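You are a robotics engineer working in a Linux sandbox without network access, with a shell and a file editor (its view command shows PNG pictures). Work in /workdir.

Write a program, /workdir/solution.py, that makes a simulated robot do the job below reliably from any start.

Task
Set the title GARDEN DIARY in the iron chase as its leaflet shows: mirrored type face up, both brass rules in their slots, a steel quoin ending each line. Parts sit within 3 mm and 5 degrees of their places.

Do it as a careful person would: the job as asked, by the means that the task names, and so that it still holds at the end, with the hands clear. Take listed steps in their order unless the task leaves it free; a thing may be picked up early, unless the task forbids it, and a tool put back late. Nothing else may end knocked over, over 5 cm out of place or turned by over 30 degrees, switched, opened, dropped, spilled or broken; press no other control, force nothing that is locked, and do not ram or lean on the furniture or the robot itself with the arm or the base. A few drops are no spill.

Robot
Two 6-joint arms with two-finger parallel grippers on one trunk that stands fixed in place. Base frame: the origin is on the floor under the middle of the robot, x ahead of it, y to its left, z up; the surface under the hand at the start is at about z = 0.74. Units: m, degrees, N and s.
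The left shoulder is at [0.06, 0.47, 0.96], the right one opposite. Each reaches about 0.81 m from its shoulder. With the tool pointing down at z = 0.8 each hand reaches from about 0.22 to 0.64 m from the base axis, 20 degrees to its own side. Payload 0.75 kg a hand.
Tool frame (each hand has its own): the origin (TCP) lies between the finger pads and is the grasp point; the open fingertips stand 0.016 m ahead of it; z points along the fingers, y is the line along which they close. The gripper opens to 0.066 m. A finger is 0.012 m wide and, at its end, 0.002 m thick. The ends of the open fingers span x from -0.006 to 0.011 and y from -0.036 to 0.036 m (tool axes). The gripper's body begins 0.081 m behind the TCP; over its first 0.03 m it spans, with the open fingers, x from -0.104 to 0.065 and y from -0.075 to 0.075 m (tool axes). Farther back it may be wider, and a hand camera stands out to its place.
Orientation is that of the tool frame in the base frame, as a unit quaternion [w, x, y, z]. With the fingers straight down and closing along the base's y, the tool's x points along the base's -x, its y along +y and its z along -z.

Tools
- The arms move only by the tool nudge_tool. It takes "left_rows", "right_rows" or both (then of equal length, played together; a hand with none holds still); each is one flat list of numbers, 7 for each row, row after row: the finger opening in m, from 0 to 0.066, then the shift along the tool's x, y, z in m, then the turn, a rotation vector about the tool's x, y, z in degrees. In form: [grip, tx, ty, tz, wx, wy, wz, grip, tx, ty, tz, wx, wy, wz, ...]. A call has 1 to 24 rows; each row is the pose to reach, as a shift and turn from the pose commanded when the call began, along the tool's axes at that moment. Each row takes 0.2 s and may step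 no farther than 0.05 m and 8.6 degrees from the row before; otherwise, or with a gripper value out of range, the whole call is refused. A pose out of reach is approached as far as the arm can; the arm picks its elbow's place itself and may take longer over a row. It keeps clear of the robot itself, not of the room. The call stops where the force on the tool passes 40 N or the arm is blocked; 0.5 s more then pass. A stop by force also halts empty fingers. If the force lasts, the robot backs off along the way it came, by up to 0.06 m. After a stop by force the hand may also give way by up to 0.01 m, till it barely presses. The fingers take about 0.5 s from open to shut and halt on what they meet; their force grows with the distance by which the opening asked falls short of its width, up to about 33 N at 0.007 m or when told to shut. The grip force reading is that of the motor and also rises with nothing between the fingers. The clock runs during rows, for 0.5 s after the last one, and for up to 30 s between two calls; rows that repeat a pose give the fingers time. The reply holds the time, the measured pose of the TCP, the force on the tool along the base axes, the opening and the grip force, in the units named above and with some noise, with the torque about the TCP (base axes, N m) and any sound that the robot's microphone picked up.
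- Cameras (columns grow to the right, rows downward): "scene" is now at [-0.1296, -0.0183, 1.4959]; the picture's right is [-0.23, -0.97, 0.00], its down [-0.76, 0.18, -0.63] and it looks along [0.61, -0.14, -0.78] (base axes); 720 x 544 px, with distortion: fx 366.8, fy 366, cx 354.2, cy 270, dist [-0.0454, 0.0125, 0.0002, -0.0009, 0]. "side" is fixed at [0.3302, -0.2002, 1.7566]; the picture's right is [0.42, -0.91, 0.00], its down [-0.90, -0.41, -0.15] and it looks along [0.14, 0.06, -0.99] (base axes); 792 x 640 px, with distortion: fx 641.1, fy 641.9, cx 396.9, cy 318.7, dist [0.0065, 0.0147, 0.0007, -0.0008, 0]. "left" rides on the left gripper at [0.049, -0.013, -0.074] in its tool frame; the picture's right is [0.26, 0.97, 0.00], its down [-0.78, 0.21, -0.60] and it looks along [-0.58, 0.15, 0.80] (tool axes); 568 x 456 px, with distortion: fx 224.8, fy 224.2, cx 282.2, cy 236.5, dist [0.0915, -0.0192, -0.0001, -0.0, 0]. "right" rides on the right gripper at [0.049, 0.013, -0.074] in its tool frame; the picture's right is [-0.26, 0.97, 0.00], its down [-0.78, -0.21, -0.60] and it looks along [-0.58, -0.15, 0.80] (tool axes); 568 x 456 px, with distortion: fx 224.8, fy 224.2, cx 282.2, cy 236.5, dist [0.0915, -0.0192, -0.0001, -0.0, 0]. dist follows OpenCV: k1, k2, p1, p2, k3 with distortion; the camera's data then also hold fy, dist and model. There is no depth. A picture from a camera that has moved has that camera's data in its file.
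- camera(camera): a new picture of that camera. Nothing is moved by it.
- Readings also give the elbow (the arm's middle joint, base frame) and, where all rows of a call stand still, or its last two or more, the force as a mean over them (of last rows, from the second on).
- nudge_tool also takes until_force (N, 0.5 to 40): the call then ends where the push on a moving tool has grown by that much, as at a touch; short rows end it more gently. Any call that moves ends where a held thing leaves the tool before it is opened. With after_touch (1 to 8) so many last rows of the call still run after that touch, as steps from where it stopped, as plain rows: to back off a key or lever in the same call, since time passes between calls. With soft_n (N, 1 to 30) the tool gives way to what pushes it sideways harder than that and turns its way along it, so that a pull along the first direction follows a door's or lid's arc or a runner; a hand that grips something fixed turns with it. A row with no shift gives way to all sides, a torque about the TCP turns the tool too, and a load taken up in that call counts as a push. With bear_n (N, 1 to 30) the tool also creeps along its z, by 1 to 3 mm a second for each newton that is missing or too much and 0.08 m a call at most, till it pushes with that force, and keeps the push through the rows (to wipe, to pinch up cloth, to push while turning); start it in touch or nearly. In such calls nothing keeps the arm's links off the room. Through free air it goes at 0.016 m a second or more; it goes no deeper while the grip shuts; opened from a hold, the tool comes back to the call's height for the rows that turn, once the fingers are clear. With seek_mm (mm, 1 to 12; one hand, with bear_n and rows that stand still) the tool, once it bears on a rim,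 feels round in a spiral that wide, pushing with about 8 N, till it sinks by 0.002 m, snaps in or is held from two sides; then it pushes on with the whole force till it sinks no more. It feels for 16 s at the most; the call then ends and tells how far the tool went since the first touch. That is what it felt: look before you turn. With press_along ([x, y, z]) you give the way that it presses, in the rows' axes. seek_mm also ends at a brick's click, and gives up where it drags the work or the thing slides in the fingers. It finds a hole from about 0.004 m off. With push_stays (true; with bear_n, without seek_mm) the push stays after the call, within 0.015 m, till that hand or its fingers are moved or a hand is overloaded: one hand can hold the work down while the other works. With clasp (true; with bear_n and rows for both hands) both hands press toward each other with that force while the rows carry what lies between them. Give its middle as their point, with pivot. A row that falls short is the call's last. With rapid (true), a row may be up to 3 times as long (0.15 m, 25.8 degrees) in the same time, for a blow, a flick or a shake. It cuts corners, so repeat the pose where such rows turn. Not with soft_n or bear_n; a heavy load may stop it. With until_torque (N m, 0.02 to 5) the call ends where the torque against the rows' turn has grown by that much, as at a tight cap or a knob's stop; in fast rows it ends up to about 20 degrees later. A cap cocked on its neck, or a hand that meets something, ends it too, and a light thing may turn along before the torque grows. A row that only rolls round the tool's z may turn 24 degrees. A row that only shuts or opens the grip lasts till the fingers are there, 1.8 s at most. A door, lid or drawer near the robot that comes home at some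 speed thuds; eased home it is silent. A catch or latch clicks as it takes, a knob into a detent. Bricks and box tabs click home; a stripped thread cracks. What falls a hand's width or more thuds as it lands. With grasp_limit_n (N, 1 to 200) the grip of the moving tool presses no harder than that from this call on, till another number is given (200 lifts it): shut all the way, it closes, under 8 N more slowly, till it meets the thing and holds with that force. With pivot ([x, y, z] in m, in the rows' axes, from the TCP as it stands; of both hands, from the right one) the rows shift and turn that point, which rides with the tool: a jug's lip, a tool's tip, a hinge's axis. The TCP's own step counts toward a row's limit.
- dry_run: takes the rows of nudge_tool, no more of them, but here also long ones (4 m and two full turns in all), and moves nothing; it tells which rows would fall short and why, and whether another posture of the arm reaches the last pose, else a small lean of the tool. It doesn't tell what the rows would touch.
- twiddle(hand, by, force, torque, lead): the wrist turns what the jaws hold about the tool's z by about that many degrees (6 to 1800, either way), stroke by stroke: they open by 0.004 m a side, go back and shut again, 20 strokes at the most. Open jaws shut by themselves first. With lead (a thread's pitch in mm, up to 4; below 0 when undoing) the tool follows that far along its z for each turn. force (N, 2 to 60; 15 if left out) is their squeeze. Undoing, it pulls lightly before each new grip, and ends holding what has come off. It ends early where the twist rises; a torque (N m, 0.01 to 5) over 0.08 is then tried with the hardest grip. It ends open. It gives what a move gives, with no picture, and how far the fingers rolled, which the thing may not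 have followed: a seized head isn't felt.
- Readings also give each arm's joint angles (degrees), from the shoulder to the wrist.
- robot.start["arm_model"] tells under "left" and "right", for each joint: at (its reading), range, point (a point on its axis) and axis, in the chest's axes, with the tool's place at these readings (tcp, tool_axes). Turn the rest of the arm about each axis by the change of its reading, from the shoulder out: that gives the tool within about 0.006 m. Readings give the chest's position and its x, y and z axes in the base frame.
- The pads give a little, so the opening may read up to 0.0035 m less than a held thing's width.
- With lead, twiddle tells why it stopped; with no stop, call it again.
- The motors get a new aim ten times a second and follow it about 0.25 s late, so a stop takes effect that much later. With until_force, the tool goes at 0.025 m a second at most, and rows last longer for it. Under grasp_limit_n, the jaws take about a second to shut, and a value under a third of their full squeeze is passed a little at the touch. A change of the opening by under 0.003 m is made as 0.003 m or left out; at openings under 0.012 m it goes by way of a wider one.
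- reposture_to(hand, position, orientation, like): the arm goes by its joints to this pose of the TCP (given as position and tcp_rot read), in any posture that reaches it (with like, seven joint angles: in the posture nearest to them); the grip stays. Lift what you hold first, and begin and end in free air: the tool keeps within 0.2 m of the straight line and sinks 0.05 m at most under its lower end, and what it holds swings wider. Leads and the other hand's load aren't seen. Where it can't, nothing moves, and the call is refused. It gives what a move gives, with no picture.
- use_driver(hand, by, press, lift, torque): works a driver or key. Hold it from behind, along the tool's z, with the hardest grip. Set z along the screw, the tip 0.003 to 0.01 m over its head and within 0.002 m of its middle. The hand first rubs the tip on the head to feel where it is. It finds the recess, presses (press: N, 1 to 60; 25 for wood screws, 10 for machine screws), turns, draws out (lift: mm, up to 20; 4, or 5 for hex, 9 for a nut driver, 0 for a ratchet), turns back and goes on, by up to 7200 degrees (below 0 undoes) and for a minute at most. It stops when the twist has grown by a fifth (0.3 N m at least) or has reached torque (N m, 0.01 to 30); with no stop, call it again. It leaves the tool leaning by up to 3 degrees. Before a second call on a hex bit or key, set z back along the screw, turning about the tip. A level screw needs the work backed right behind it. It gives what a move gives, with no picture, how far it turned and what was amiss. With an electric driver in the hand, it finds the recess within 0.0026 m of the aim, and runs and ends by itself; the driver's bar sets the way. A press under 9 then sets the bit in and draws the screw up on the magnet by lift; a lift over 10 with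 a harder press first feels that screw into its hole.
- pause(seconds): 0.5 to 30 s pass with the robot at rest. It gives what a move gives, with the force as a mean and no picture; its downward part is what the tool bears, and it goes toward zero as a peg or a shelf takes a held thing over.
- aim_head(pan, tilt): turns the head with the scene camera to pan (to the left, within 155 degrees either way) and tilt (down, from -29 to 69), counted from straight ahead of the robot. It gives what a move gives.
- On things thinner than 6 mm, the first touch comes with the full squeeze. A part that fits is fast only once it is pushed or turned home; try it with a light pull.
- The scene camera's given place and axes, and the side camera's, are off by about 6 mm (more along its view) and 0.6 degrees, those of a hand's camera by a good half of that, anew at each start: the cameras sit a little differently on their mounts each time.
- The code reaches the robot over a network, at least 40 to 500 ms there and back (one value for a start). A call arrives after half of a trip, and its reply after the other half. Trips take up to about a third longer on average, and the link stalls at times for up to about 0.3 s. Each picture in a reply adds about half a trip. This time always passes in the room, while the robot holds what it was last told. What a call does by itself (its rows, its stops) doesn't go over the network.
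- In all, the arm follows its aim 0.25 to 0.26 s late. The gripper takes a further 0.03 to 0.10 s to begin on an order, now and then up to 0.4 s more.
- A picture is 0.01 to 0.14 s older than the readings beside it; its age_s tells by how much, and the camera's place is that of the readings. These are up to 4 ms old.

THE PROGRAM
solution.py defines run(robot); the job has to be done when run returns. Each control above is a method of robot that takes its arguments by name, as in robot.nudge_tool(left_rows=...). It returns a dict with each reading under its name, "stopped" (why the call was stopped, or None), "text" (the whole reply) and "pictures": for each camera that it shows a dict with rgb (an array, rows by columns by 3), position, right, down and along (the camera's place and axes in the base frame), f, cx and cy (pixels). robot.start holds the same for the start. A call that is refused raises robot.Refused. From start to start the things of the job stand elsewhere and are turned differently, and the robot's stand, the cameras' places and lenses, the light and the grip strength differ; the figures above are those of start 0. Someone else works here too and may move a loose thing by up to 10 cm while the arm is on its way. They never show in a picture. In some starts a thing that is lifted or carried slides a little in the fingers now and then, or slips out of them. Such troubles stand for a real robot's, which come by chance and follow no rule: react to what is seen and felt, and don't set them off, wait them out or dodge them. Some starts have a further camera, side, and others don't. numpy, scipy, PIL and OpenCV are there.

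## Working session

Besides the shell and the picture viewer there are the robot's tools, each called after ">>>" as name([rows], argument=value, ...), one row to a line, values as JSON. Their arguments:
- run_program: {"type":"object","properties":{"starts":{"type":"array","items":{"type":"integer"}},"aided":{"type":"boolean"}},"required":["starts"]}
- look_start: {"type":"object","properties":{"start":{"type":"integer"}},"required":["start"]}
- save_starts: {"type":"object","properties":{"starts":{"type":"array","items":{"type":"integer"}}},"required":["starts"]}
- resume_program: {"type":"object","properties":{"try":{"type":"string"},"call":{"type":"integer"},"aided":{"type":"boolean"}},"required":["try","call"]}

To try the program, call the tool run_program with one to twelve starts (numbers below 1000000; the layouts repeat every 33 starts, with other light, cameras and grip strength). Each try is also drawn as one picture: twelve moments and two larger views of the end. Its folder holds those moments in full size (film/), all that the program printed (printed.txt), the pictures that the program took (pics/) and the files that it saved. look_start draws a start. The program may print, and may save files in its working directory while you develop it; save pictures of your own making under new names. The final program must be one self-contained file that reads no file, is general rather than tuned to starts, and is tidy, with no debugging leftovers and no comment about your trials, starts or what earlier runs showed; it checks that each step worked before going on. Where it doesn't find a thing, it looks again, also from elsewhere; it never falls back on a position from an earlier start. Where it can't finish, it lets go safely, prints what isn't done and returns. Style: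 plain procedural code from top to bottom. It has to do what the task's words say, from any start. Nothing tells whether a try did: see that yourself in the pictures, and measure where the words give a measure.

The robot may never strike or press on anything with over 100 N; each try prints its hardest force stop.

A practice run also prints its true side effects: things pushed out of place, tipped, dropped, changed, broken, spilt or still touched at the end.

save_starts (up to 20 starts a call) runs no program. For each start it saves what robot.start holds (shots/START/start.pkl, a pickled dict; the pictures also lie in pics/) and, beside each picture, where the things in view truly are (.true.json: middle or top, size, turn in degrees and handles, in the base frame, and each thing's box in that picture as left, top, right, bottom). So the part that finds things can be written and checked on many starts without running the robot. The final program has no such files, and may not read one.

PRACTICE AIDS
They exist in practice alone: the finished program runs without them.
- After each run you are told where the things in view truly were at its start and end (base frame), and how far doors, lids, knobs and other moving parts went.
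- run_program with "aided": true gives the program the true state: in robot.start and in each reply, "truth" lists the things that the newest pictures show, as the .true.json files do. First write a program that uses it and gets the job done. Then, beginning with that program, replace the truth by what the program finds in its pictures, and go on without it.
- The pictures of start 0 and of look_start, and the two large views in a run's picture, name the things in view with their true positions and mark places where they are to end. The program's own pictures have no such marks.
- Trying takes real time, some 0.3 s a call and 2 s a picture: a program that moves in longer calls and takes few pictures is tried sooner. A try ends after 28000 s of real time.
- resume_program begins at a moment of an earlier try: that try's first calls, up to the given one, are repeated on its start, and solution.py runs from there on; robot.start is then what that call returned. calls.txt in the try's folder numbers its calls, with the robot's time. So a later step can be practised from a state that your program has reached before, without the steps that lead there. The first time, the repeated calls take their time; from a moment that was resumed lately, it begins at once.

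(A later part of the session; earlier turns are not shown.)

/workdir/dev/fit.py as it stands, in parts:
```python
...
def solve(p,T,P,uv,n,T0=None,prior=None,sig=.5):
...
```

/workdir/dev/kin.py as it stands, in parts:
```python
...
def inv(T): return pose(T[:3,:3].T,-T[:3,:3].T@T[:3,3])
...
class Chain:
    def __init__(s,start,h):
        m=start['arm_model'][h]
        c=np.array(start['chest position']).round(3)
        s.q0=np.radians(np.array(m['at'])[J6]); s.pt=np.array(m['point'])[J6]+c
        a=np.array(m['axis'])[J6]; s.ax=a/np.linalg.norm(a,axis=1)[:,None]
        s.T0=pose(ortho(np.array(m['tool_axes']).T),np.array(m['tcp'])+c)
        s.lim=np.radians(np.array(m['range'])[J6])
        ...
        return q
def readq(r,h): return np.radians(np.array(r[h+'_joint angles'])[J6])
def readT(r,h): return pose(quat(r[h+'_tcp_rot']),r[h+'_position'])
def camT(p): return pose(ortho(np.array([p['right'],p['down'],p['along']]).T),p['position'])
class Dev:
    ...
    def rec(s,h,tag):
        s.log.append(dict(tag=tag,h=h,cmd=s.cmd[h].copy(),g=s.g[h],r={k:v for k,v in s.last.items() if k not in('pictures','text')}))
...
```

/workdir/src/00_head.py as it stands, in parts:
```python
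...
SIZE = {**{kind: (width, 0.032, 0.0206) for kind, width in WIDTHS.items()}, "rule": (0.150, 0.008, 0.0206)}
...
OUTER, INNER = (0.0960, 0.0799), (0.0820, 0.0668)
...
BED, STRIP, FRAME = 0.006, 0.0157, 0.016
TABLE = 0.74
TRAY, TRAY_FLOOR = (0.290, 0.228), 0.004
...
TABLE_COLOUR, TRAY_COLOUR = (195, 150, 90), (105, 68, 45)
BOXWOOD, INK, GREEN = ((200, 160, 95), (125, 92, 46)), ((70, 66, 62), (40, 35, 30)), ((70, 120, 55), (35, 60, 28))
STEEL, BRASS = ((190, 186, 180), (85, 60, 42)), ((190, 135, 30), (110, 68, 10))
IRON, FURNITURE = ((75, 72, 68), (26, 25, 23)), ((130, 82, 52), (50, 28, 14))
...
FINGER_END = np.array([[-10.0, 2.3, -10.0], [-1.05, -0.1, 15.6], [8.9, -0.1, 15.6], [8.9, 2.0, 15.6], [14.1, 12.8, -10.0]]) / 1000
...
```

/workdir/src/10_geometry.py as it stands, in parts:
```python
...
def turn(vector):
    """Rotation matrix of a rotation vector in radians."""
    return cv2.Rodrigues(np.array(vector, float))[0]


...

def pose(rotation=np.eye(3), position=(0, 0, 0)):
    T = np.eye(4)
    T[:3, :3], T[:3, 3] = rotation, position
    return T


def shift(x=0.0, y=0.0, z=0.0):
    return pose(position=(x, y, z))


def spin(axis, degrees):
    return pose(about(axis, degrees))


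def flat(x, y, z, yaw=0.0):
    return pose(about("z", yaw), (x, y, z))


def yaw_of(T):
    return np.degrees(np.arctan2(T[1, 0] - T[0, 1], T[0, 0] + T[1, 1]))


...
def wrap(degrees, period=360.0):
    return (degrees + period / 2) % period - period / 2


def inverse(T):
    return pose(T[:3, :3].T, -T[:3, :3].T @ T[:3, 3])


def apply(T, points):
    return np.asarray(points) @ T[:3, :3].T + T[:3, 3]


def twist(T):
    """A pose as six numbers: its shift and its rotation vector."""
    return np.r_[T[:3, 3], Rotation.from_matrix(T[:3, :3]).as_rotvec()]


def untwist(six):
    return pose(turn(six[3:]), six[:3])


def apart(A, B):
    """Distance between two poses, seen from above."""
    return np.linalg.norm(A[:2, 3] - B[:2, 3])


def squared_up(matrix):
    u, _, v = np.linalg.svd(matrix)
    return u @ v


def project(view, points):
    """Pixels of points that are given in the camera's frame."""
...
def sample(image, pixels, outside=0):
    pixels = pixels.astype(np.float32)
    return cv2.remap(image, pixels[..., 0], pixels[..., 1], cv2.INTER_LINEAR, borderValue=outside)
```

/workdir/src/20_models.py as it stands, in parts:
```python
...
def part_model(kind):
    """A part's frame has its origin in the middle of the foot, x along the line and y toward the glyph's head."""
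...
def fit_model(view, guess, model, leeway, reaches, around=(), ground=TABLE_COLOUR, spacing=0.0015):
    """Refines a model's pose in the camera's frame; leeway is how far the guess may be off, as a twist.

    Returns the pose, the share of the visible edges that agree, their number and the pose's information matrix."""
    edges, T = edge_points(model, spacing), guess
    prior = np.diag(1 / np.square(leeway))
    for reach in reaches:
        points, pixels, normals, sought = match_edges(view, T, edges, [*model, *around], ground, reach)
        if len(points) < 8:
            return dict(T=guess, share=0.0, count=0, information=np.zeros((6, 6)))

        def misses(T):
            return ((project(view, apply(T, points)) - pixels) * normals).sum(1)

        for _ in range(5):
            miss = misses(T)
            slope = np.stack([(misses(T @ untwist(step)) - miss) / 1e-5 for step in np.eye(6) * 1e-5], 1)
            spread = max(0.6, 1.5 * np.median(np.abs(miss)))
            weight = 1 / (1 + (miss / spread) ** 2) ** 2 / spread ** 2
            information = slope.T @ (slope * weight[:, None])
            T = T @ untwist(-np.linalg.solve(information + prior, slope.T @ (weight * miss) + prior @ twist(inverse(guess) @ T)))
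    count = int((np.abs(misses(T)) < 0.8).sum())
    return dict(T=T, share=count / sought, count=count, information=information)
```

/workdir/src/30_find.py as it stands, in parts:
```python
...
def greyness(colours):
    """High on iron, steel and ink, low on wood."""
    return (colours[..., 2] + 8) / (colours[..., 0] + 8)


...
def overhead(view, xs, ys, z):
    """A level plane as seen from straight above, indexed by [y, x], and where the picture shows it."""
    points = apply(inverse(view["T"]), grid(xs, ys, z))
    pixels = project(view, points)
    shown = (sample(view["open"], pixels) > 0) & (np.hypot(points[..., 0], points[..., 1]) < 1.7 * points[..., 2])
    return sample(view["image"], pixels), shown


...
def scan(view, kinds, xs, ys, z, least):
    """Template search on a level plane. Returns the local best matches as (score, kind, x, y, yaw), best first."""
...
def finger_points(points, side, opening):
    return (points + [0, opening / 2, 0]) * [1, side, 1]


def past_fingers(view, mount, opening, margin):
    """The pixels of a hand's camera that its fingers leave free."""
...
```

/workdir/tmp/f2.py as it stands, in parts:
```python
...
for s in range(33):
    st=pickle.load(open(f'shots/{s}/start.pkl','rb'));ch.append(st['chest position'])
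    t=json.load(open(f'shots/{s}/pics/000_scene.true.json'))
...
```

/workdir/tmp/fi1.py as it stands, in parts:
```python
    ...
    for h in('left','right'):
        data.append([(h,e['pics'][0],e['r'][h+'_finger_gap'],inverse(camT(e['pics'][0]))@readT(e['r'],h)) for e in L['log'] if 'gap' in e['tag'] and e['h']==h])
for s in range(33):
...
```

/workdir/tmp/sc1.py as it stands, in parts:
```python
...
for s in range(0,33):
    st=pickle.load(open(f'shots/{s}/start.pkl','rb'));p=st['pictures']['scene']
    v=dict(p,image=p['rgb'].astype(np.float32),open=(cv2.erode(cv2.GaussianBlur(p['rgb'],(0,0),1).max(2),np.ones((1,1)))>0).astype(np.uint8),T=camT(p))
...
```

View /workdir/tmp/a.png

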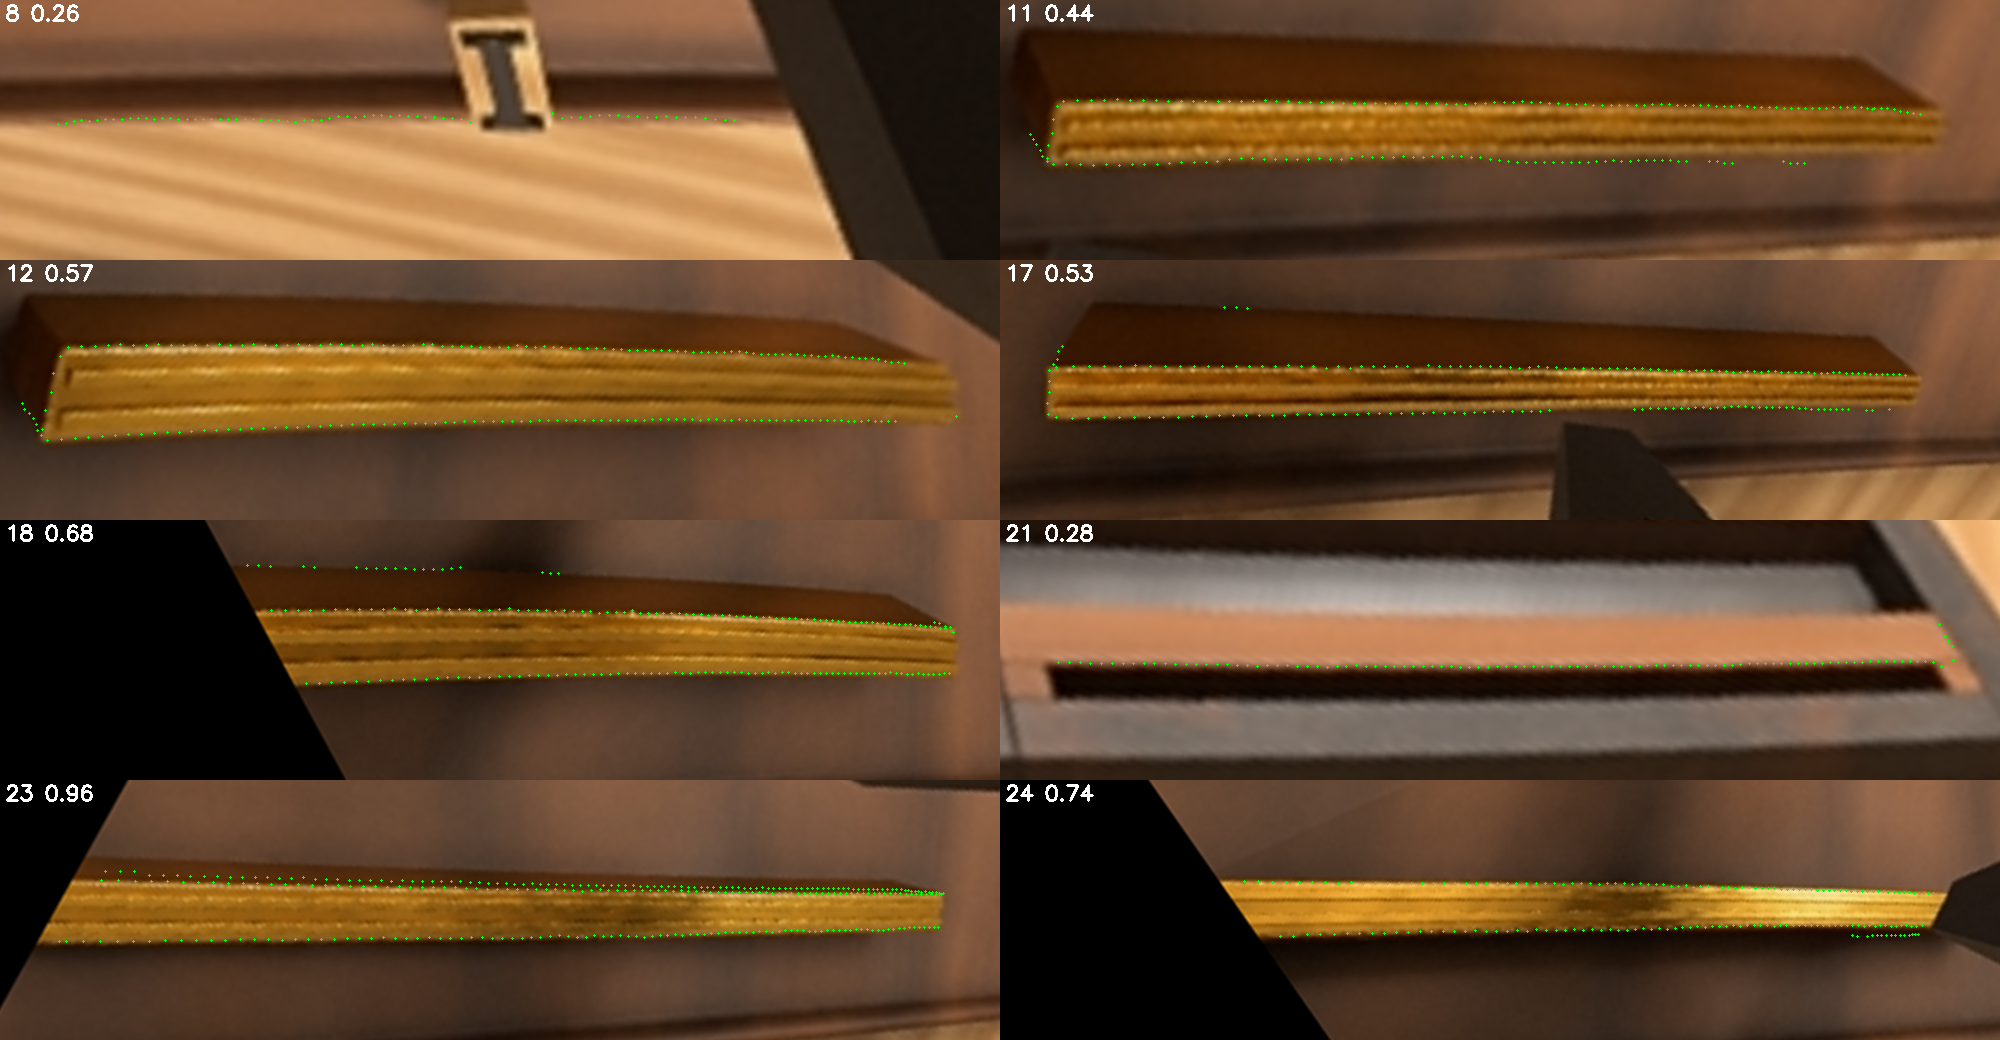

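```bash
cd /workdir && export OPENBLAS_NUM_THREADS=1 && sed -i 's/((190, 135, 30), (110, 68, 10))/((175, 125, 32), (78, 42, 8))/' src/00_head.py && cat >> src/00_head.py <<'E'
PINCH = np.array([0.004, 0.0, 0.0156])   # the middle between the fingertips' edges
OPEN = 0.066

HANDS = ("right", "left")
PARK = {"right": (0.30, -0.50, 1.0), "left": (0.30, 0.45, 1.0)}
DOWN = np.diag([-1.0, 1.0, -1.0, 1.0])   # fingers straight down, the camera on the robot's side

ARMS = {}    # for each hand: its model, its calibration and its present state
WORLD = {}   # the robot, and what is known of the table
E
cat > src/40_arm.py <<'E'
# ---------------------------------------------------------------- the arms

JOINTS = [0, 1, 3, 4, 5, 6]   # the six real ones among the seven readings


def camera_pose(picture):
    return pose(squared_up(np.array([picture["right"], picture["down"], picture["along"]]).T), picture["position"])


def set_up_arm(start, hand):
    model = start["arm_model"][hand]
    chest = pose(squared_up(np.array(start["chest axes"]).T), start["chest position"])
    axes = np.array(model["axis"])[JOINTS] @ chest[:3, :3].T
    zero = np.radians(model["at"])[JOINTS]
    home = chest @ pose(squared_up(np.array(model["tool_axes"]).T), model["tcp"])
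    mount = inverse(home) @ camera_pose(start["pictures"][hand])
    ARMS[hand] = dict(points=apply(chest, np.array(model["point"])[JOINTS]), zero=zero, home=home,
                      axes=axes / np.linalg.norm(axes, axis=1, keepdims=True), given_mount=mount,
                      mount=mount, offsets=np.zeros(6), trim=np.zeros(6), q=zero, aim=home,
                      opening=OPEN, gap=start[hand + "_finger_gap"])


def forward(arm, q):
    """The tool's pose at the joint angles q, and its Jacobian."""
    T, axes, points = np.eye(4), [], []
    for axis, point, angle in zip(arm["axes"], arm["points"], q - arm["zero"]):
        axes.append(T[:3, :3] @ axis)
        points.append(apply(T, point))
        rotation = turn(axis * angle)
        T = T @ pose(rotation, point - rotation @ point)
    T = T @ arm["home"]
    return T, np.vstack([np.cross(axes, T[:3, 3] - np.array(points)).T, np.array(axes).T])


def backward(arm, T, q):
    """The joint angles near q that bring the tool to T, or as near as they can."""
    for _ in range(25):
        here, jacobian = forward(arm, q)
        miss = np.r_[T[:3, 3] - here[:3, 3], Rotation.from_matrix(T[:3, :3] @ here[:3, :3].T).as_rotvec()]
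        if np.abs(miss).max() < 1e-6:
            break
        step = np.linalg.solve(jacobian.T @ jacobian + 1e-6 * np.eye(6), jacobian.T @ miss)
        q = q + step * min(1, 0.4 / np.abs(step).max())
        q[2] = max(q[2], 0.3)
    return q


def tool_pose(hand):
    """Where the tool truly is."""
    arm = ARMS[hand]
    return forward(arm, arm["q"] + arm["offsets"])[0]


def from_shoulder(hand, point):
    """Distance and bearing of a point from a shoulder, seen from above."""
    x, y = np.asarray(point)[:2] - ARMS[hand]["points"][0, :2]
    return np.hypot(x, y), np.degrees(np.arctan2(y, x))


def posture(hand, T):
    """The joint readings at which the tool is truly at T, with the elbow up."""
    arm = ARMS[hand]
    bearing = from_shoulder(hand, T[:3, 3])[1]
    q = backward(arm, T, np.radians([bearing, 35, 70, 0, 75, bearing - yaw_of(T @ DOWN)])) - arm["offsets"]
    q[5] = wrap(q[5], 2 * np.pi)
    return q


def reachable(hand, T, spare=0.0):
    """Whether the arm takes this pose well inside its joints' ranges; spare is a further margin in degrees."""
    arm = ARMS[hand]
    if from_shoulder(hand, T[:3, 3] - 0.2 * T[:3, 2])[0] > 0.61:
        return False
    q = posture(hand, T)
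    met = np.linalg.norm(forward(arm, q + arm["offsets"])[0][:3, 3] - T[:3, 3]) < 1e-3
    _, shoulder, elbow, twisted, bent, rolled = np.degrees(q)
    return bool(met and shoulder < 67 - spare and 34 + 2 * spare < elbow < 150 and abs(twisted) < 100
                and 15 < bent < 122 and abs(rolled) < 171 - 2 * spare)


def lag_limits(hand, q):
    """How far the joints rest from their aims: after turning forward, and after turning back."""
    reach = from_shoulder(hand, forward(ARMS[hand], q)[0][:3, 3])[0]
    return (np.radians([-0.2, 0.35, -0.35, -0.2, -0.25, -0.25]) + ARMS[hand]["trim"],
            np.radians([0.2, 0.4 + 3.3 * reach, 0.7, 0.2, 0.25, 0.35]) + ARMS[hand]["trim"])


def take_readings(reply):
    for hand, arm in ARMS.items():
        w, x, y, z = reply[hand + "_tcp_rot"]
        read = pose(Rotation.from_quat([x, y, z, w]).as_matrix(), reply[hand + "_position"])
        arm["q"] = backward(arm, read, np.radians(reply[hand + "_joint angles"])[JOINTS])
        arm["gap"] = reply[hand + "_finger_gap"]


def send(hand, aims):
    """Plays the motors' aims as rows. Returns whether all of them ran."""
    arm = ARMS[hand]
    steps, last = [], arm["aim"]
    for aim in aims:
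        step = twist(inverse(last) @ aim)
        count = int(max(np.linalg.norm(step[:3]) / 0.048, np.linalg.norm(step[3:]) / np.radians(8.2))) + 1
        steps += [last @ untwist(step * (i + 1) / count) for i in range(count)]
        last = aim
    for first in range(0, len(steps), 20):
        chunk = steps[first:first + 20]
        rows = [[arm["opening"], *twist(inverse(arm["aim"]) @ aim) * np.repeat([1, 180 / np.pi], 3)] for aim in chunk]
        reply = WORLD["robot"].nudge_tool(**{hand + "_rows": np.ravel(rows).tolist()})
        take_readings(reply)
        arm["aim"] = chunk[-1]
        if reply["stopped"]:
            arm["aim"] = forward(arm, arm["q"])[0]
            return False
    return True


def move(hand, *targets, opening=None, stride=0.04, dwell=0):
    """Takes the tool along straight lines through the true poses given, leading each joint by its friction."""
    arm = ARMS[hand]
    if opening is not None:
        arm["opening"] = float(np.clip(opening, 0, OPEN))
    path = [arm["q"]]
    for target in targets:
        begin, end = path[-1], posture(hand, target)
        origin = forward(arm, begin + arm["offsets"])[0][:3, 3]
        swing = np.degrees(abs(end[0] - begin[0] - end[5] + begin[5]))
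        count = int(max(np.linalg.norm(target[:3, 3] - origin) / stride, swing / 7.6)) + 1
        for share in np.arange(1, count + 1) / count:
            q = begin + share * (end - begin) + arm["offsets"]
            between = pose(forward(arm, q)[0][:3, :3], origin + share * (target[:3, 3] - origin))
            path.append(backward(arm, between, q) - arm["offsets"])
    lag, aims = arm["q"] - backward(arm, arm["aim"], arm["q"]), []
    for before, q in zip(path, path[1:]):
        lag = np.clip(lag - 25 * (q - before), *lag_limits(hand, q))
        aims.append(forward(arm, q - lag)[0])
    aims = aims or [arm["aim"]]
    return send(hand, aims + aims[-1:] * dwell)


def park(hand):
    here = tool_pose(hand)
    move(hand, shift(z=max(0, 0.86 - here[2, 3])) @ here, shift(*PARK[hand]) @ DOWN, opening=OPEN)


# ---------------------------------------------------------------- the cameras

def look(camera):
    """A new picture, with the camera's best known pose T and the pixels that show the room."""
    view = dict(WORLD["robot"].camera(camera=camera)["pictures"][camera], camera=camera)
    view["image"] = view["rgb"].astype(np.float32)
    if camera in ARMS:
        arm = ARMS[camera]
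        arm["q"] = view["q"] = backward(arm, camera_pose(view) @ inverse(arm["given_mount"]), arm["q"])
        view["gap"] = arm["gap"]
        return aligned(view)
    return dict(view, T=camera_pose(view), open=np.ones(view["rgb"].shape[:2], np.uint8))


def aligned(view):
    """A hand's picture under the arm's present calibration."""
    arm = ARMS[view["camera"]]
    return dict(view, T=forward(arm, view["q"] + arm["offsets"])[0] @ arm["mount"],
                open=past_fingers(view, arm["mount"], view["gap"], 2))


def measure_mount(views):
    """Finds the camera's place on its hand from the outline of the fingers. Returns whether that outline was met."""
    arm, view = ARMS[views[0]["camera"]], views[0]
    light = np.log(cv2.GaussianBlur(np.max([v["image"].max(2) for v in views], 0), (0, 0), 0.7) + 40)
    points, ahead, inside = [], [], []
    for side in (-1, 1):
        corners = finger_points(FINGER_END, side, view["gap"])
        for a, b, shares in ((0, 1, np.linspace(0.05, 0.92, 10)), (1, 2, np.linspace(0.25, 0.75, 6)), (4, 3, np.linspace(0.3, 0.92, 10))):
            points += [corners[a] + share * (corners[b] - corners[a]) for share in shares]
            ahead += [corners[a] + (share + 0.01) * (corners[b] - corners[a]) for share in shares]
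            inside += [corners.mean(0)] * len(shares)

    def pixels(error, points):
        return project(view, apply(inverse(arm["given_mount"] @ untwist(error)), points))

    error, leeway = np.zeros(6), np.array([0.003, 0.003, 0.005, 0.005, 0.005, 0.005])
    for reach in (20, 12, 8, 5, 3):
        at = pixels(error, points)
        normals = (pixels(error, ahead) - at) @ [[0, 1], [-1, 0]]
        normals *= (np.sign(((at - pixels(error, inside)) * normals).sum(1)) / np.linalg.norm(normals, axis=1))[:, None]
        steps = np.arange(-reach, reach + 0.1, 0.25)
        slope = gaussian_filter1d(sample(light, at[:, None] + steps[None, :, None] * normals[:, None]), 2, axis=1, order=1)
        found = at + steps[slope.argmax(1), None] * normals
        error = least_squares(lambda e: np.r_[((pixels(e, points) - found) * normals).sum(1), e / leeway], error,
                              x_scale=leeway, loss="cauchy", f_scale=max(1, reach / 4)).x
    met = np.mean(np.abs(((pixels(error, points) - found) * normals).sum(1)) < 1) > 0.75
    if met:
        arm["mount"] = arm["given_mount"] @ untwist(error)
    return met


def calibrate(hand, sightings):
    """Fits the joints' zero errors so that each upright landmark stands at one place in all pictures.

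    A sighting is (view, fit, name of the landmark, height of its foot). Returns the typical miss in metres."""
    arm = ARMS[hand]
    names = sorted({name for _, _, name, _ in sightings})
    first = {name: view["T"] @ fit["T"] for view, fit, name, _ in sightings}
    floor = np.diag(np.square([0.0004] * 3 + [0.004] * 3))
    weights = [np.linalg.cholesky(np.linalg.inv(4 * np.linalg.inv(fit["information"] + np.eye(6)) + floor)).T
               for _, fit, _, _ in sightings]

    def misses(x):
        mount = arm["mount"] @ untwist(x[6:12])
        cameras = {id(view): view for view, _, _, _ in sightings}
        cameras = {key: forward(arm, view["q"] + x[:6])[0] @ mount for key, view in cameras.items()}
        places = dict(zip(names, x[12:].reshape(-1, 3)))
        return [twist(inverse(cameras[id(view)] @ fit["T"]) @ flat(*places[name][:2], z, np.degrees(places[name][2])))
                for view, fit, name, z in sightings]

    leeway = np.r_[np.radians([2.5] * 6), 0.0004, 0.0004, 0.0006, 0.004, 0.004, 0.004]
    x = np.r_[arm["offsets"], np.zeros(6), np.ravel([[*first[name][:2, 3], np.radians(yaw_of(first[name]))] for name in names])]
    for loss in ("soft_l1", "cauchy"):
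        x = least_squares(lambda x: np.r_[np.ravel([w @ m for w, m in zip(weights, misses(x))]), x[:12] / leeway], x,
                          loss=loss, f_scale=2.0, x_scale="jac", max_nfev=30).x
    typical = np.median(np.linalg.norm(np.array(misses(x))[:, :3], axis=1))
    arm["offsets"], arm["mount"] = x[:6], arm["mount"] @ untwist(x[6:12])
    return typical
E
cat > src/50_survey.py <<'E'
# ---------------------------------------------------------------- what lies where

class Trouble(Exception):
    """The job cannot go on."""


def within(T, half, points, margin=0.0):
    """Which points lie over a rectangle of the given half sizes at the pose T."""
    local = (np.asarray(points)[..., :2] - T[:2, 3]) @ T[:2, :2]
    return (np.abs(local) < np.asarray(half)[:2] + margin).all(-1)


def ground_at(point):
    """Height and colour of what a loose part stands on."""
    if any(within(tray, np.array(TRAY) / 2, point) for tray in WORLD["trays"].values()):
        return TABLE + TRAY_FLOOR, TRAY_COLOUR
    return TABLE, TABLE_COLOUR


def find_chase_and_trays():
    for pan, tilt in ((-12, 50), (-25, 55), (5, 55), (-12, 40)):
        WORLD["robot"].aim_head(pan=pan, tilt=tilt)
        view = look("scene")
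        chases = scan(view, ["chase"], np.arange(0.25, 0.8, 0.005), np.arange(-0.55, 0.35, 0.005), TABLE + FRAME, 0.5)
        table, shown = overhead(view, np.arange(0.25, 0.6, 0.005), np.arange(-0.5, 0.3, 0.005), TABLE)
        wood = greyness(cv2.blur(view["image"], (3, 3))) < 1.45 * np.percentile(greyness(table[shown]), 30)
        trays = scan(dict(view, open=wood.astype(np.uint8)), ["tray"], np.arange(0.15, 0.9, 0.008),
                     np.arange(-0.8, 0.5, 0.008), TABLE + 0.008, 0.45)[:2]
        if chases and len(trays) == 2:
            WORLD["chase"] = flat(*chases[0][2:4], TABLE, chases[0][4])
            WORLD["trays"] = {hand: flat(x, y, TABLE, yaw) for hand, (_, _, x, y, yaw) in zip(HANDS, sorted(trays, key=lambda t: t[3]))}
            return
    raise Trouble("the chase and the two trays were not found")


def fit_part(view, kind, T, rough=False):
    """Measures an upright part near the pose T. The leeway is wide while the arm is not calibrated."""
    leeway = (0.01, 0.01, 0.008, 0.07, 0.07, 0.2) if rough else (0.01, 0.01, 0.0007, 0.006, 0.006, 0.2)
    reaches = (14, 8, 3, 2) if kind == "rule" else (6, 3, 2)
    fit = fit_model(view, inverse(view["T"]) @ T, part_model(kind), leeway, reaches, ground=ground_at(T[:3, 3])[1])
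    fit["sure"] = fit["share"] > {"rule": 0.6, "quoin": 0.82}.get(kind, 0.8) and fit["count"] > (45 if kind == "quoin" else 70)
    return fit


def parts_in(view, kinds=tuple(SIZE), rough=False):
    """The upright loose parts in a hand's picture, as (kind, fit)."""
    xs, ys = (np.arange(-0.24, 0.24, 0.002) + middle for middle in view["T"][:2, 3])
    spots = []
    for match in scan(view, kinds, xs, ys, TABLE + 0.024, 0.6):
        if not within(WORLD["chase"], OUTER, match[2:4], -0.005):
            spot = next((s for s in spots if np.hypot(*np.subtract(s[0][2:4], match[2:4])) < 0.012), None)
            spots.append([match]) if spot is None else spot.append(match)
    found = []
    for spot in spots:
        fits = [(kind, fit_part(view, kind, flat(x, y, ground_at((x, y))[0], yaw), rough)) for _, kind, x, y, yaw in spot[:4]]
        found += sorted((f for f in fits if f[1]["sure"]), key=lambda f: f[1]["count"] * f[1]["share"] ** 4)[-1:]
    found.sort(key=lambda f: -f[1]["count"])
    return [f for i, f in enumerate(found)
            if all(np.linalg.norm(f[1]["T"][:3, 3] - other[1]["T"][:3, 3]) > 0.015 for other in found[:i])]


def upright(T):
    return flat(*T[:2, 3], ground_at(T[:3, 3])[0], yaw_of(T))


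def note_part(kind, T):
    """Enters a part in the list of loose ones, in place of whatever was thought to be there."""
    part = dict(kind=kind, T=T)
    WORLD["loose"] = [p for p in WORLD["loose"] if apart(p["T"], T) > (0.06 if p["kind"] == kind == "rule" else 0.014)] + [part]
    return part


def viewpoint(hand, point, yaw, lean=0.0, distance=0.2):
    """A reachable pose from which the hand's camera sees a point clear of the fingers, or None."""
    bearing = from_shoulder(hand, point)[1]
    sight = ARMS[hand]["mount"] @ shift(0, -0.55 * distance, 0.835 * distance)
    for more in (0, 10, 20, 30, 40):
        rotation = (spin("z", bearing) @ spin("y", -lean - more) @ spin("z", yaw - bearing) @ DOWN)[:3, :3]
        T = pose(rotation, np.asarray(point) - rotation @ sight[:3, 3])
        T[2, 3] = max(T[2, 3], 0.82 + 0.001 * abs(lean + more))
        if T[0, 3] < 0.62 and reachable(hand, T, 2):
            return T
    return None


def survey(hand):
    """Looks at the hand's tray from several sides, calibrates the arm on the letters there and lists the parts."""
    tray = WORLD["trays"][hand][:3, 3] + [0, 0, 0.025]
    bearing = from_shoulder(hand, tray)[1]
    views, sightings = [], []
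    for attempt in range(3):
        stations = ((-0.05, 0.04, -100, 0, 0.19), (-0.03, -0.05, -70, 15, 0.21), (-0.09, 0.0, -20, -10, 0.17),
                    (0.03, 0.0, 0, 25, 0.23), (-0.03, 0.0, 30, 0, 0.24), (-0.03, 0.06, 75, 18, 0.19), (-0.05, -0.04, 110, 0, 0.19))
        for x, y, yaw, lean, distance in stations:
            T = viewpoint(hand, tray + [x + 0.04 * attempt, y, 0], bearing + yaw + 15 * attempt, lean, distance)
            if T is not None and move(hand, T, opening=OPEN, dwell=2):
                views.append(look(hand))
        if not views or not measure_mount(views):
            continue
        sightings = [(view, fit, kind, TABLE + TRAY_FLOOR) for view in map(aligned, views)
                     for kind, fit in parts_in(view, rough=True)
                     if len(kind) == 1 and within(WORLD["trays"][hand], np.array(TRAY) / 2, (view["T"] @ fit["T"])[:3, 3], 0.02)]
        if len(sightings) >= 12 and calibrate(hand, sightings) < 0.0015:
            for view in map(aligned, views):
                for kind, fit in parts_in(view):
                    note_part(kind, upright(view["T"] @ fit["T"]))
            return
    raise Trouble(f"the {hand} arm could not be calibrated")
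E
cat > dev/tail.py <<'E'


# ---- dev logging (not part of the final program)
import pickle as _pk, time as _tm, traceback as _tb, builtins as _bi, copy as _cp
np.set_printoptions(precision=2, suppress=True, linewidth=200)
LOG = []
def _state():
    return dict(arms=_cp.deepcopy(ARMS), world=_cp.deepcopy({k: v for k, v in WORLD.items() if k != 'robot'}))
class _Rec:
    def __init__(s, r): s.r = r; s.start = r.start; s.Refused = r.Refused; s.n = 0
    def __getattr__(s, k):
        def f(**kw):
            t = _tm.time(); rep = getattr(s.r, k)(**kw); s.n += 1
            LOG.append(dict(k='call', n=s.n, name=k, kw=kw, dt=_tm.time() - t, r={a: b for a, b in rep.items() if a not in ('pictures', 'text')}))
            if rep.get('stopped'): print('STOPPED', s.n, rep['stopped'][:200])
            return rep
        return f
_look, _move = look, move
def look(camera):
    v = _look(camera)
    LOG.append(dict(k='view', n=WORLD['robot'].n, v={a: b for a, b in v.items() if a not in ('image', 'open', 'rgb')}, png=cv2.imencode('.png', v['rgb'])[1], **_state()))
    return v
def move(hand, *t, **kw):
    q0 = ARMS[hand]['q'].copy(); ok = _move(hand, *t, **kw); a = ARMS[hand]
    LOG.append(dict(k='move', n=WORLD['robot'].n, h=hand, q0=q0, q=a['q'].copy(), qa=backward(a, a['aim'], a['q']), goal=posture(hand, t[-1]) if t else q0, T=tool_pose(hand), targets=t, kw=kw, gap=a['gap']))
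    return ok
def _wrap(fn):
    def run(robot):
        t0 = _tm.time(); c0 = _tm.process_time(); rec = _Rec(robot)
        try: fn(rec)
        except Exception: print(_tb.format_exc()[-1500:])
        finally:
            print('calls', rec.n, 'real', round(_tm.time() - t0), 'cpu', round(_tm.process_time() - c0))
            _pk.dump(dict(log=LOG, end=_state()), open('log.pkl', 'wb'))
    return run
E
cat > build.sh <<'E'
#!/bin/bash
# build.sh            -> final program ; build.sh dev [experiment.py] -> with logging
cd /workdir
python - "$@" <<'P'
import glob,sys
s='\n\n'.join(open(f).read() for f in sorted(glob.glob('src/*.py')))
if len(sys.argv)>1:
    s+=open('dev/tail.py').read()
    if len(sys.argv)>2: s+='\n'+open(sys.argv[2]).read()
    s+='\nrun = _wrap(run)\n'
open('solution.py','w').write(s);compile(s,'s','exec')
P
E
chmod +x build.sh; cat > tmp/x1.py <<'E'
def run(robot):
    WORLD.update(robot=robot,loose=[])
    for h in HANDS: set_up_arm(robot.start,h)
    for h in HANDS: park(h)
    find_chase_and_trays()
    print('chase',WORLD['chase'][:2,3],yaw_of(WORLD['chase']),[(T[:2,3],round(yaw_of(T))) for T in WORLD['trays'].values()])
    global calibrate
    oc=calibrate
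    def calibrate(h,s):
        r=oc(h,s);print(h,len(s),'miss',round(r*1000,2),np.degrees(ARMS[h]['offsets']),twist(inverse(ARMS[h]['given_mount'])@ARMS[h]['mount'])*1000);return r
    for h in HANDS[::-1]: survey(h);park(h)
    print(' '.join('%s(%.4f,%.4f,%.1f)'%(p['kind'],*p['T'][:2,3],yaw_of(p['T'])) for p in WORLD['loose']))
    h='right';rng=np.random.default_rng(0)
    for base in (flat(.36,-.1,.84,-90)@DOWN,flat(.33,-.25,.83,0)@DOWN):
        move(h,shift(z=.03)@base);T=base
        for i in range(30):
            if i%3==0: T=shift(*rng.normal(0,.003,3))@base
            move(h,T,stride=.005)
    park(h)
E
./build.sh dev tmp/x1.py
```

```text
(no output)
```

>>> run_program(starts=[9])

```text
start 9: the program ran to its end; ended at 166 s after 78 calls; force stops 0; side effects: none; picture: runs/009_start9/film.png
truly, at the start (base frame, m): iron chase middle [0.482, -0.147, 0.748], turned -95.0 degrees; letter g type middle [0.477, 0.11, 0.756], turned -97.0 degrees; letter a type middle [0.456, -0.345, 0.756], turned -112.0 degrees; letter r type middle [0.543, 0.054, 0.756], turned -99.0 degrees; letter d type middle [0.506, -0.416, 0.756], turned -101.0 degrees; letter e type middle [0.411, 0.167, 0.756], turned -88.0 degrees; letter n type middle [0.376, -0.378, 0.756], turned -108.0 degrees; leaf ornament middle [0.36, -0.429, 0.756], turned -113.0 degrees; letter d type middle [0.407, 0.059, 0.756], turned -92.0 degrees; letter i type middle [0.521, -0.364, 0.756], turned -102.0 degrees; letter a type middle [0.479, 0.164, 0.756], turned -90.0 degrees; letter r type middle [0.426, -0.449, 0.756], turned -108.0 degrees; letter y type middle [0.409, 0.113, 0.756], turned -92.0 degrees; leaf ornament middle [0.441, -0.397, 0.756],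 turned -108.0 degrees; brass rule middle [0.432, -0.503, 0.756], turned -16.0 degrees; steel quoin middle [0.475, 0.056, 0.755], turned -96.0 degrees
truly, at the end (base frame, m): iron chase middle [0.482, -0.147, 0.748], turned -95.0 degrees; letter g type middle [0.477, 0.11, 0.756], turned -97.0 degrees; letter a type middle [0.456, -0.345, 0.756], turned -112.0 degrees; letter r type middle [0.543, 0.054, 0.756], turned -99.0 degrees; letter d type middle [0.506, -0.416, 0.756], turned -101.0 degrees; letter e type middle [0.411, 0.167, 0.756], turned -88.0 degrees; letter n type middle [0.376, -0.378, 0.756], turned -108.0 degrees; leaf ornament middle [0.36, -0.429, 0.756], turned -113.0 degrees; letter d type middle [0.407, 0.059, 0.756], turned -92.0 degrees; letter i type middle [0.521, -0.364, 0.756], turned -102.0 degrees; letter a type middle [0.479, 0.164, 0.756], turned -90.0 degrees; letter r type middle [0.426, -0.449, 0.756], turned -108.0 degrees; letter y type middle [0.409, 0.113, 0.756], turned -92.0 degrees; leaf ornament middle [0.441, -0.397, 0.756], turned -108.0 degrees; brass rule middle [0.432, -0.503, 0.756], turned -16.0 degrees; steel quoin middle [0.475, 0.056, 0.755], turned -96.0 degrees
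chase [ 0.49 -0.14] 84.0 [(array([ 0.48, -0.43]), 165), (array([0.51, 0.14]), 177)]
left 21 miss 1.52 [ 0.   -0.36  0.1  -0.75 -2.26  0.98] [-0.83  0.88  5.77 -4.32  0.36  1.22]
left 39 miss 1.31 [ 0.   -0.36  0.18 -0.87 -2.47  1.19] [-0.98  0.64  5.52 -5.84  1.2   2.44]
right 21 miss 1.86 [ 0.   -0.23 -0.01 -1.4   1.98  2.46] [ 3.61  2.37  0.59 -0.51  0.93  0.11]
right 39 miss 1.72 [ 0.   -0.39  0.17 -1.46  2.02  2.5 ] [3.67 2.58 0.94 1.46 0.92 0.11]
right 51 miss 1.53 [-0.   -0.36  0.19 -1.51  2.11  2.45] [ 3.66  2.94  0.97  2.7   1.11 -0.2 ]
Traceback (most recent call last):
  File "solution.py", line 786, in run
    try: fn(rec)
         ~~^^^^^
  File "solution.py", line 803, in run
    for h in HANDS[::-1]: survey(h);park(h)
                          ~~~~~~^^^
  File "solution.py", line 756, in survey
    raise Trouble(f"the {hand} arm could not be calibrated")
<run_path>.Trouble: the right arm could not be calibrated

calls 78 real 159 cpu 69
```

```bash
cd /workdir && ls && wc -l src/* && cat build.sh && cat dev/load.py dev/tail.py
```

```text
build.sh
dev
pics
runs
shots
solution.py
src
start0
tmp
   70 src/00_head.py
   90 src/10_geometry.py
  152 src/20_models.py
  103 src/30_find.py
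  223 src/40_arm.py
  108 src/50_survey.py
  746 total
#!/bin/bash
# build.sh            -> final program ; build.sh dev [experiment.py] -> with logging
cd /workdir
python - "$@" <<'P'
import glob,sys
s='\n\n'.join(open(f).read() for f in sorted(glob.glob('src/*.py')))
if len(sys.argv)>1:
    s+=open('dev/tail.py').read()
    if len(sys.argv)>2: s+='\n'+open(sys.argv[2]).read()
    s+='\nrun = _wrap(run)\n'
open('solution.py','w').write(s);compile(s,'s','exec')
P
import glob,pickle,os,sys,time
def load(G,upto='99'):
    for f in sorted(glob.glob('/workdir/src/*.py')):
        if os.path.basename(f)[:2]<=upto: exec(compile(open(f).read(),f,'exec'),G)
    G['np'].set_printoptions(precision=2,suppress=True,linewidth=200)


# ---- dev logging (not part of the final program)
import pickle as _pk, time as _tm, traceback as _tb, builtins as _bi, copy as _cp
np.set_printoptions(precision=2, suppress=True, linewidth=200)
LOG = []
def _state():
    return dict(arms=_cp.deepcopy(ARMS), world=_cp.deepcopy({k: v for k, v in WORLD.items() if k != 'robot'}))
class _Rec:
    def __init__(s, r): s.r = r; s.start = r.start; s.Refused = r.Refused; s.n = 0
    def __getattr__(s, k):
        def f(**kw):
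            t = _tm.time(); rep = getattr(s.r, k)(**kw); s.n += 1
            LOG.append(dict(k='call', n=s.n, name=k, kw=kw, dt=_tm.time() - t, r={a: b for a, b in rep.items() if a not in ('pictures', 'text')}))
            if rep.get('stopped'): print('STOPPED', s.n, rep['stopped'][:200])
            return rep
        return f
_look, _move = look, move
def look(camera):
    v = _look(camera)
    LOG.append(dict(k='view', n=WORLD['robot'].n, v={a: b for a, b in v.items() if a not in ('image', 'open', 'rgb')}, png=cv2.imencode('.png', v['rgb'])[1], **_state()))
    return v
def move(hand, *t, **kw):
    q0 = ARMS[hand]['q'].copy(); ok = _move(hand, *t, **kw); a = ARMS[hand]
    LOG.append(dict(k='move', n=WORLD['robot'].n, h=hand, q0=q0, q=a['q'].copy(), qa=backward(a, a['aim'], a['q']), goal=posture(hand, t[-1]) if t else q0, T=tool_pose(hand), targets=t, kw=kw, gap=a['gap']))
    return ok
def _wrap(fn):
    def run(robot):
        t0 = _tm.time(); c0 = _tm.process_time(); rec = _Rec(robot)
        try: fn(rec)
        except Exception: print(_tb.format_exc()[-1500:])
        finally:
            print('calls', rec.n, 'real', round(_tm.time() - t0), 'cpu', round(_tm.process_time() - c0))
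            _pk.dump(dict(log=LOG, end=_state()), open('log.pkl', 'wb'))
    return run
```

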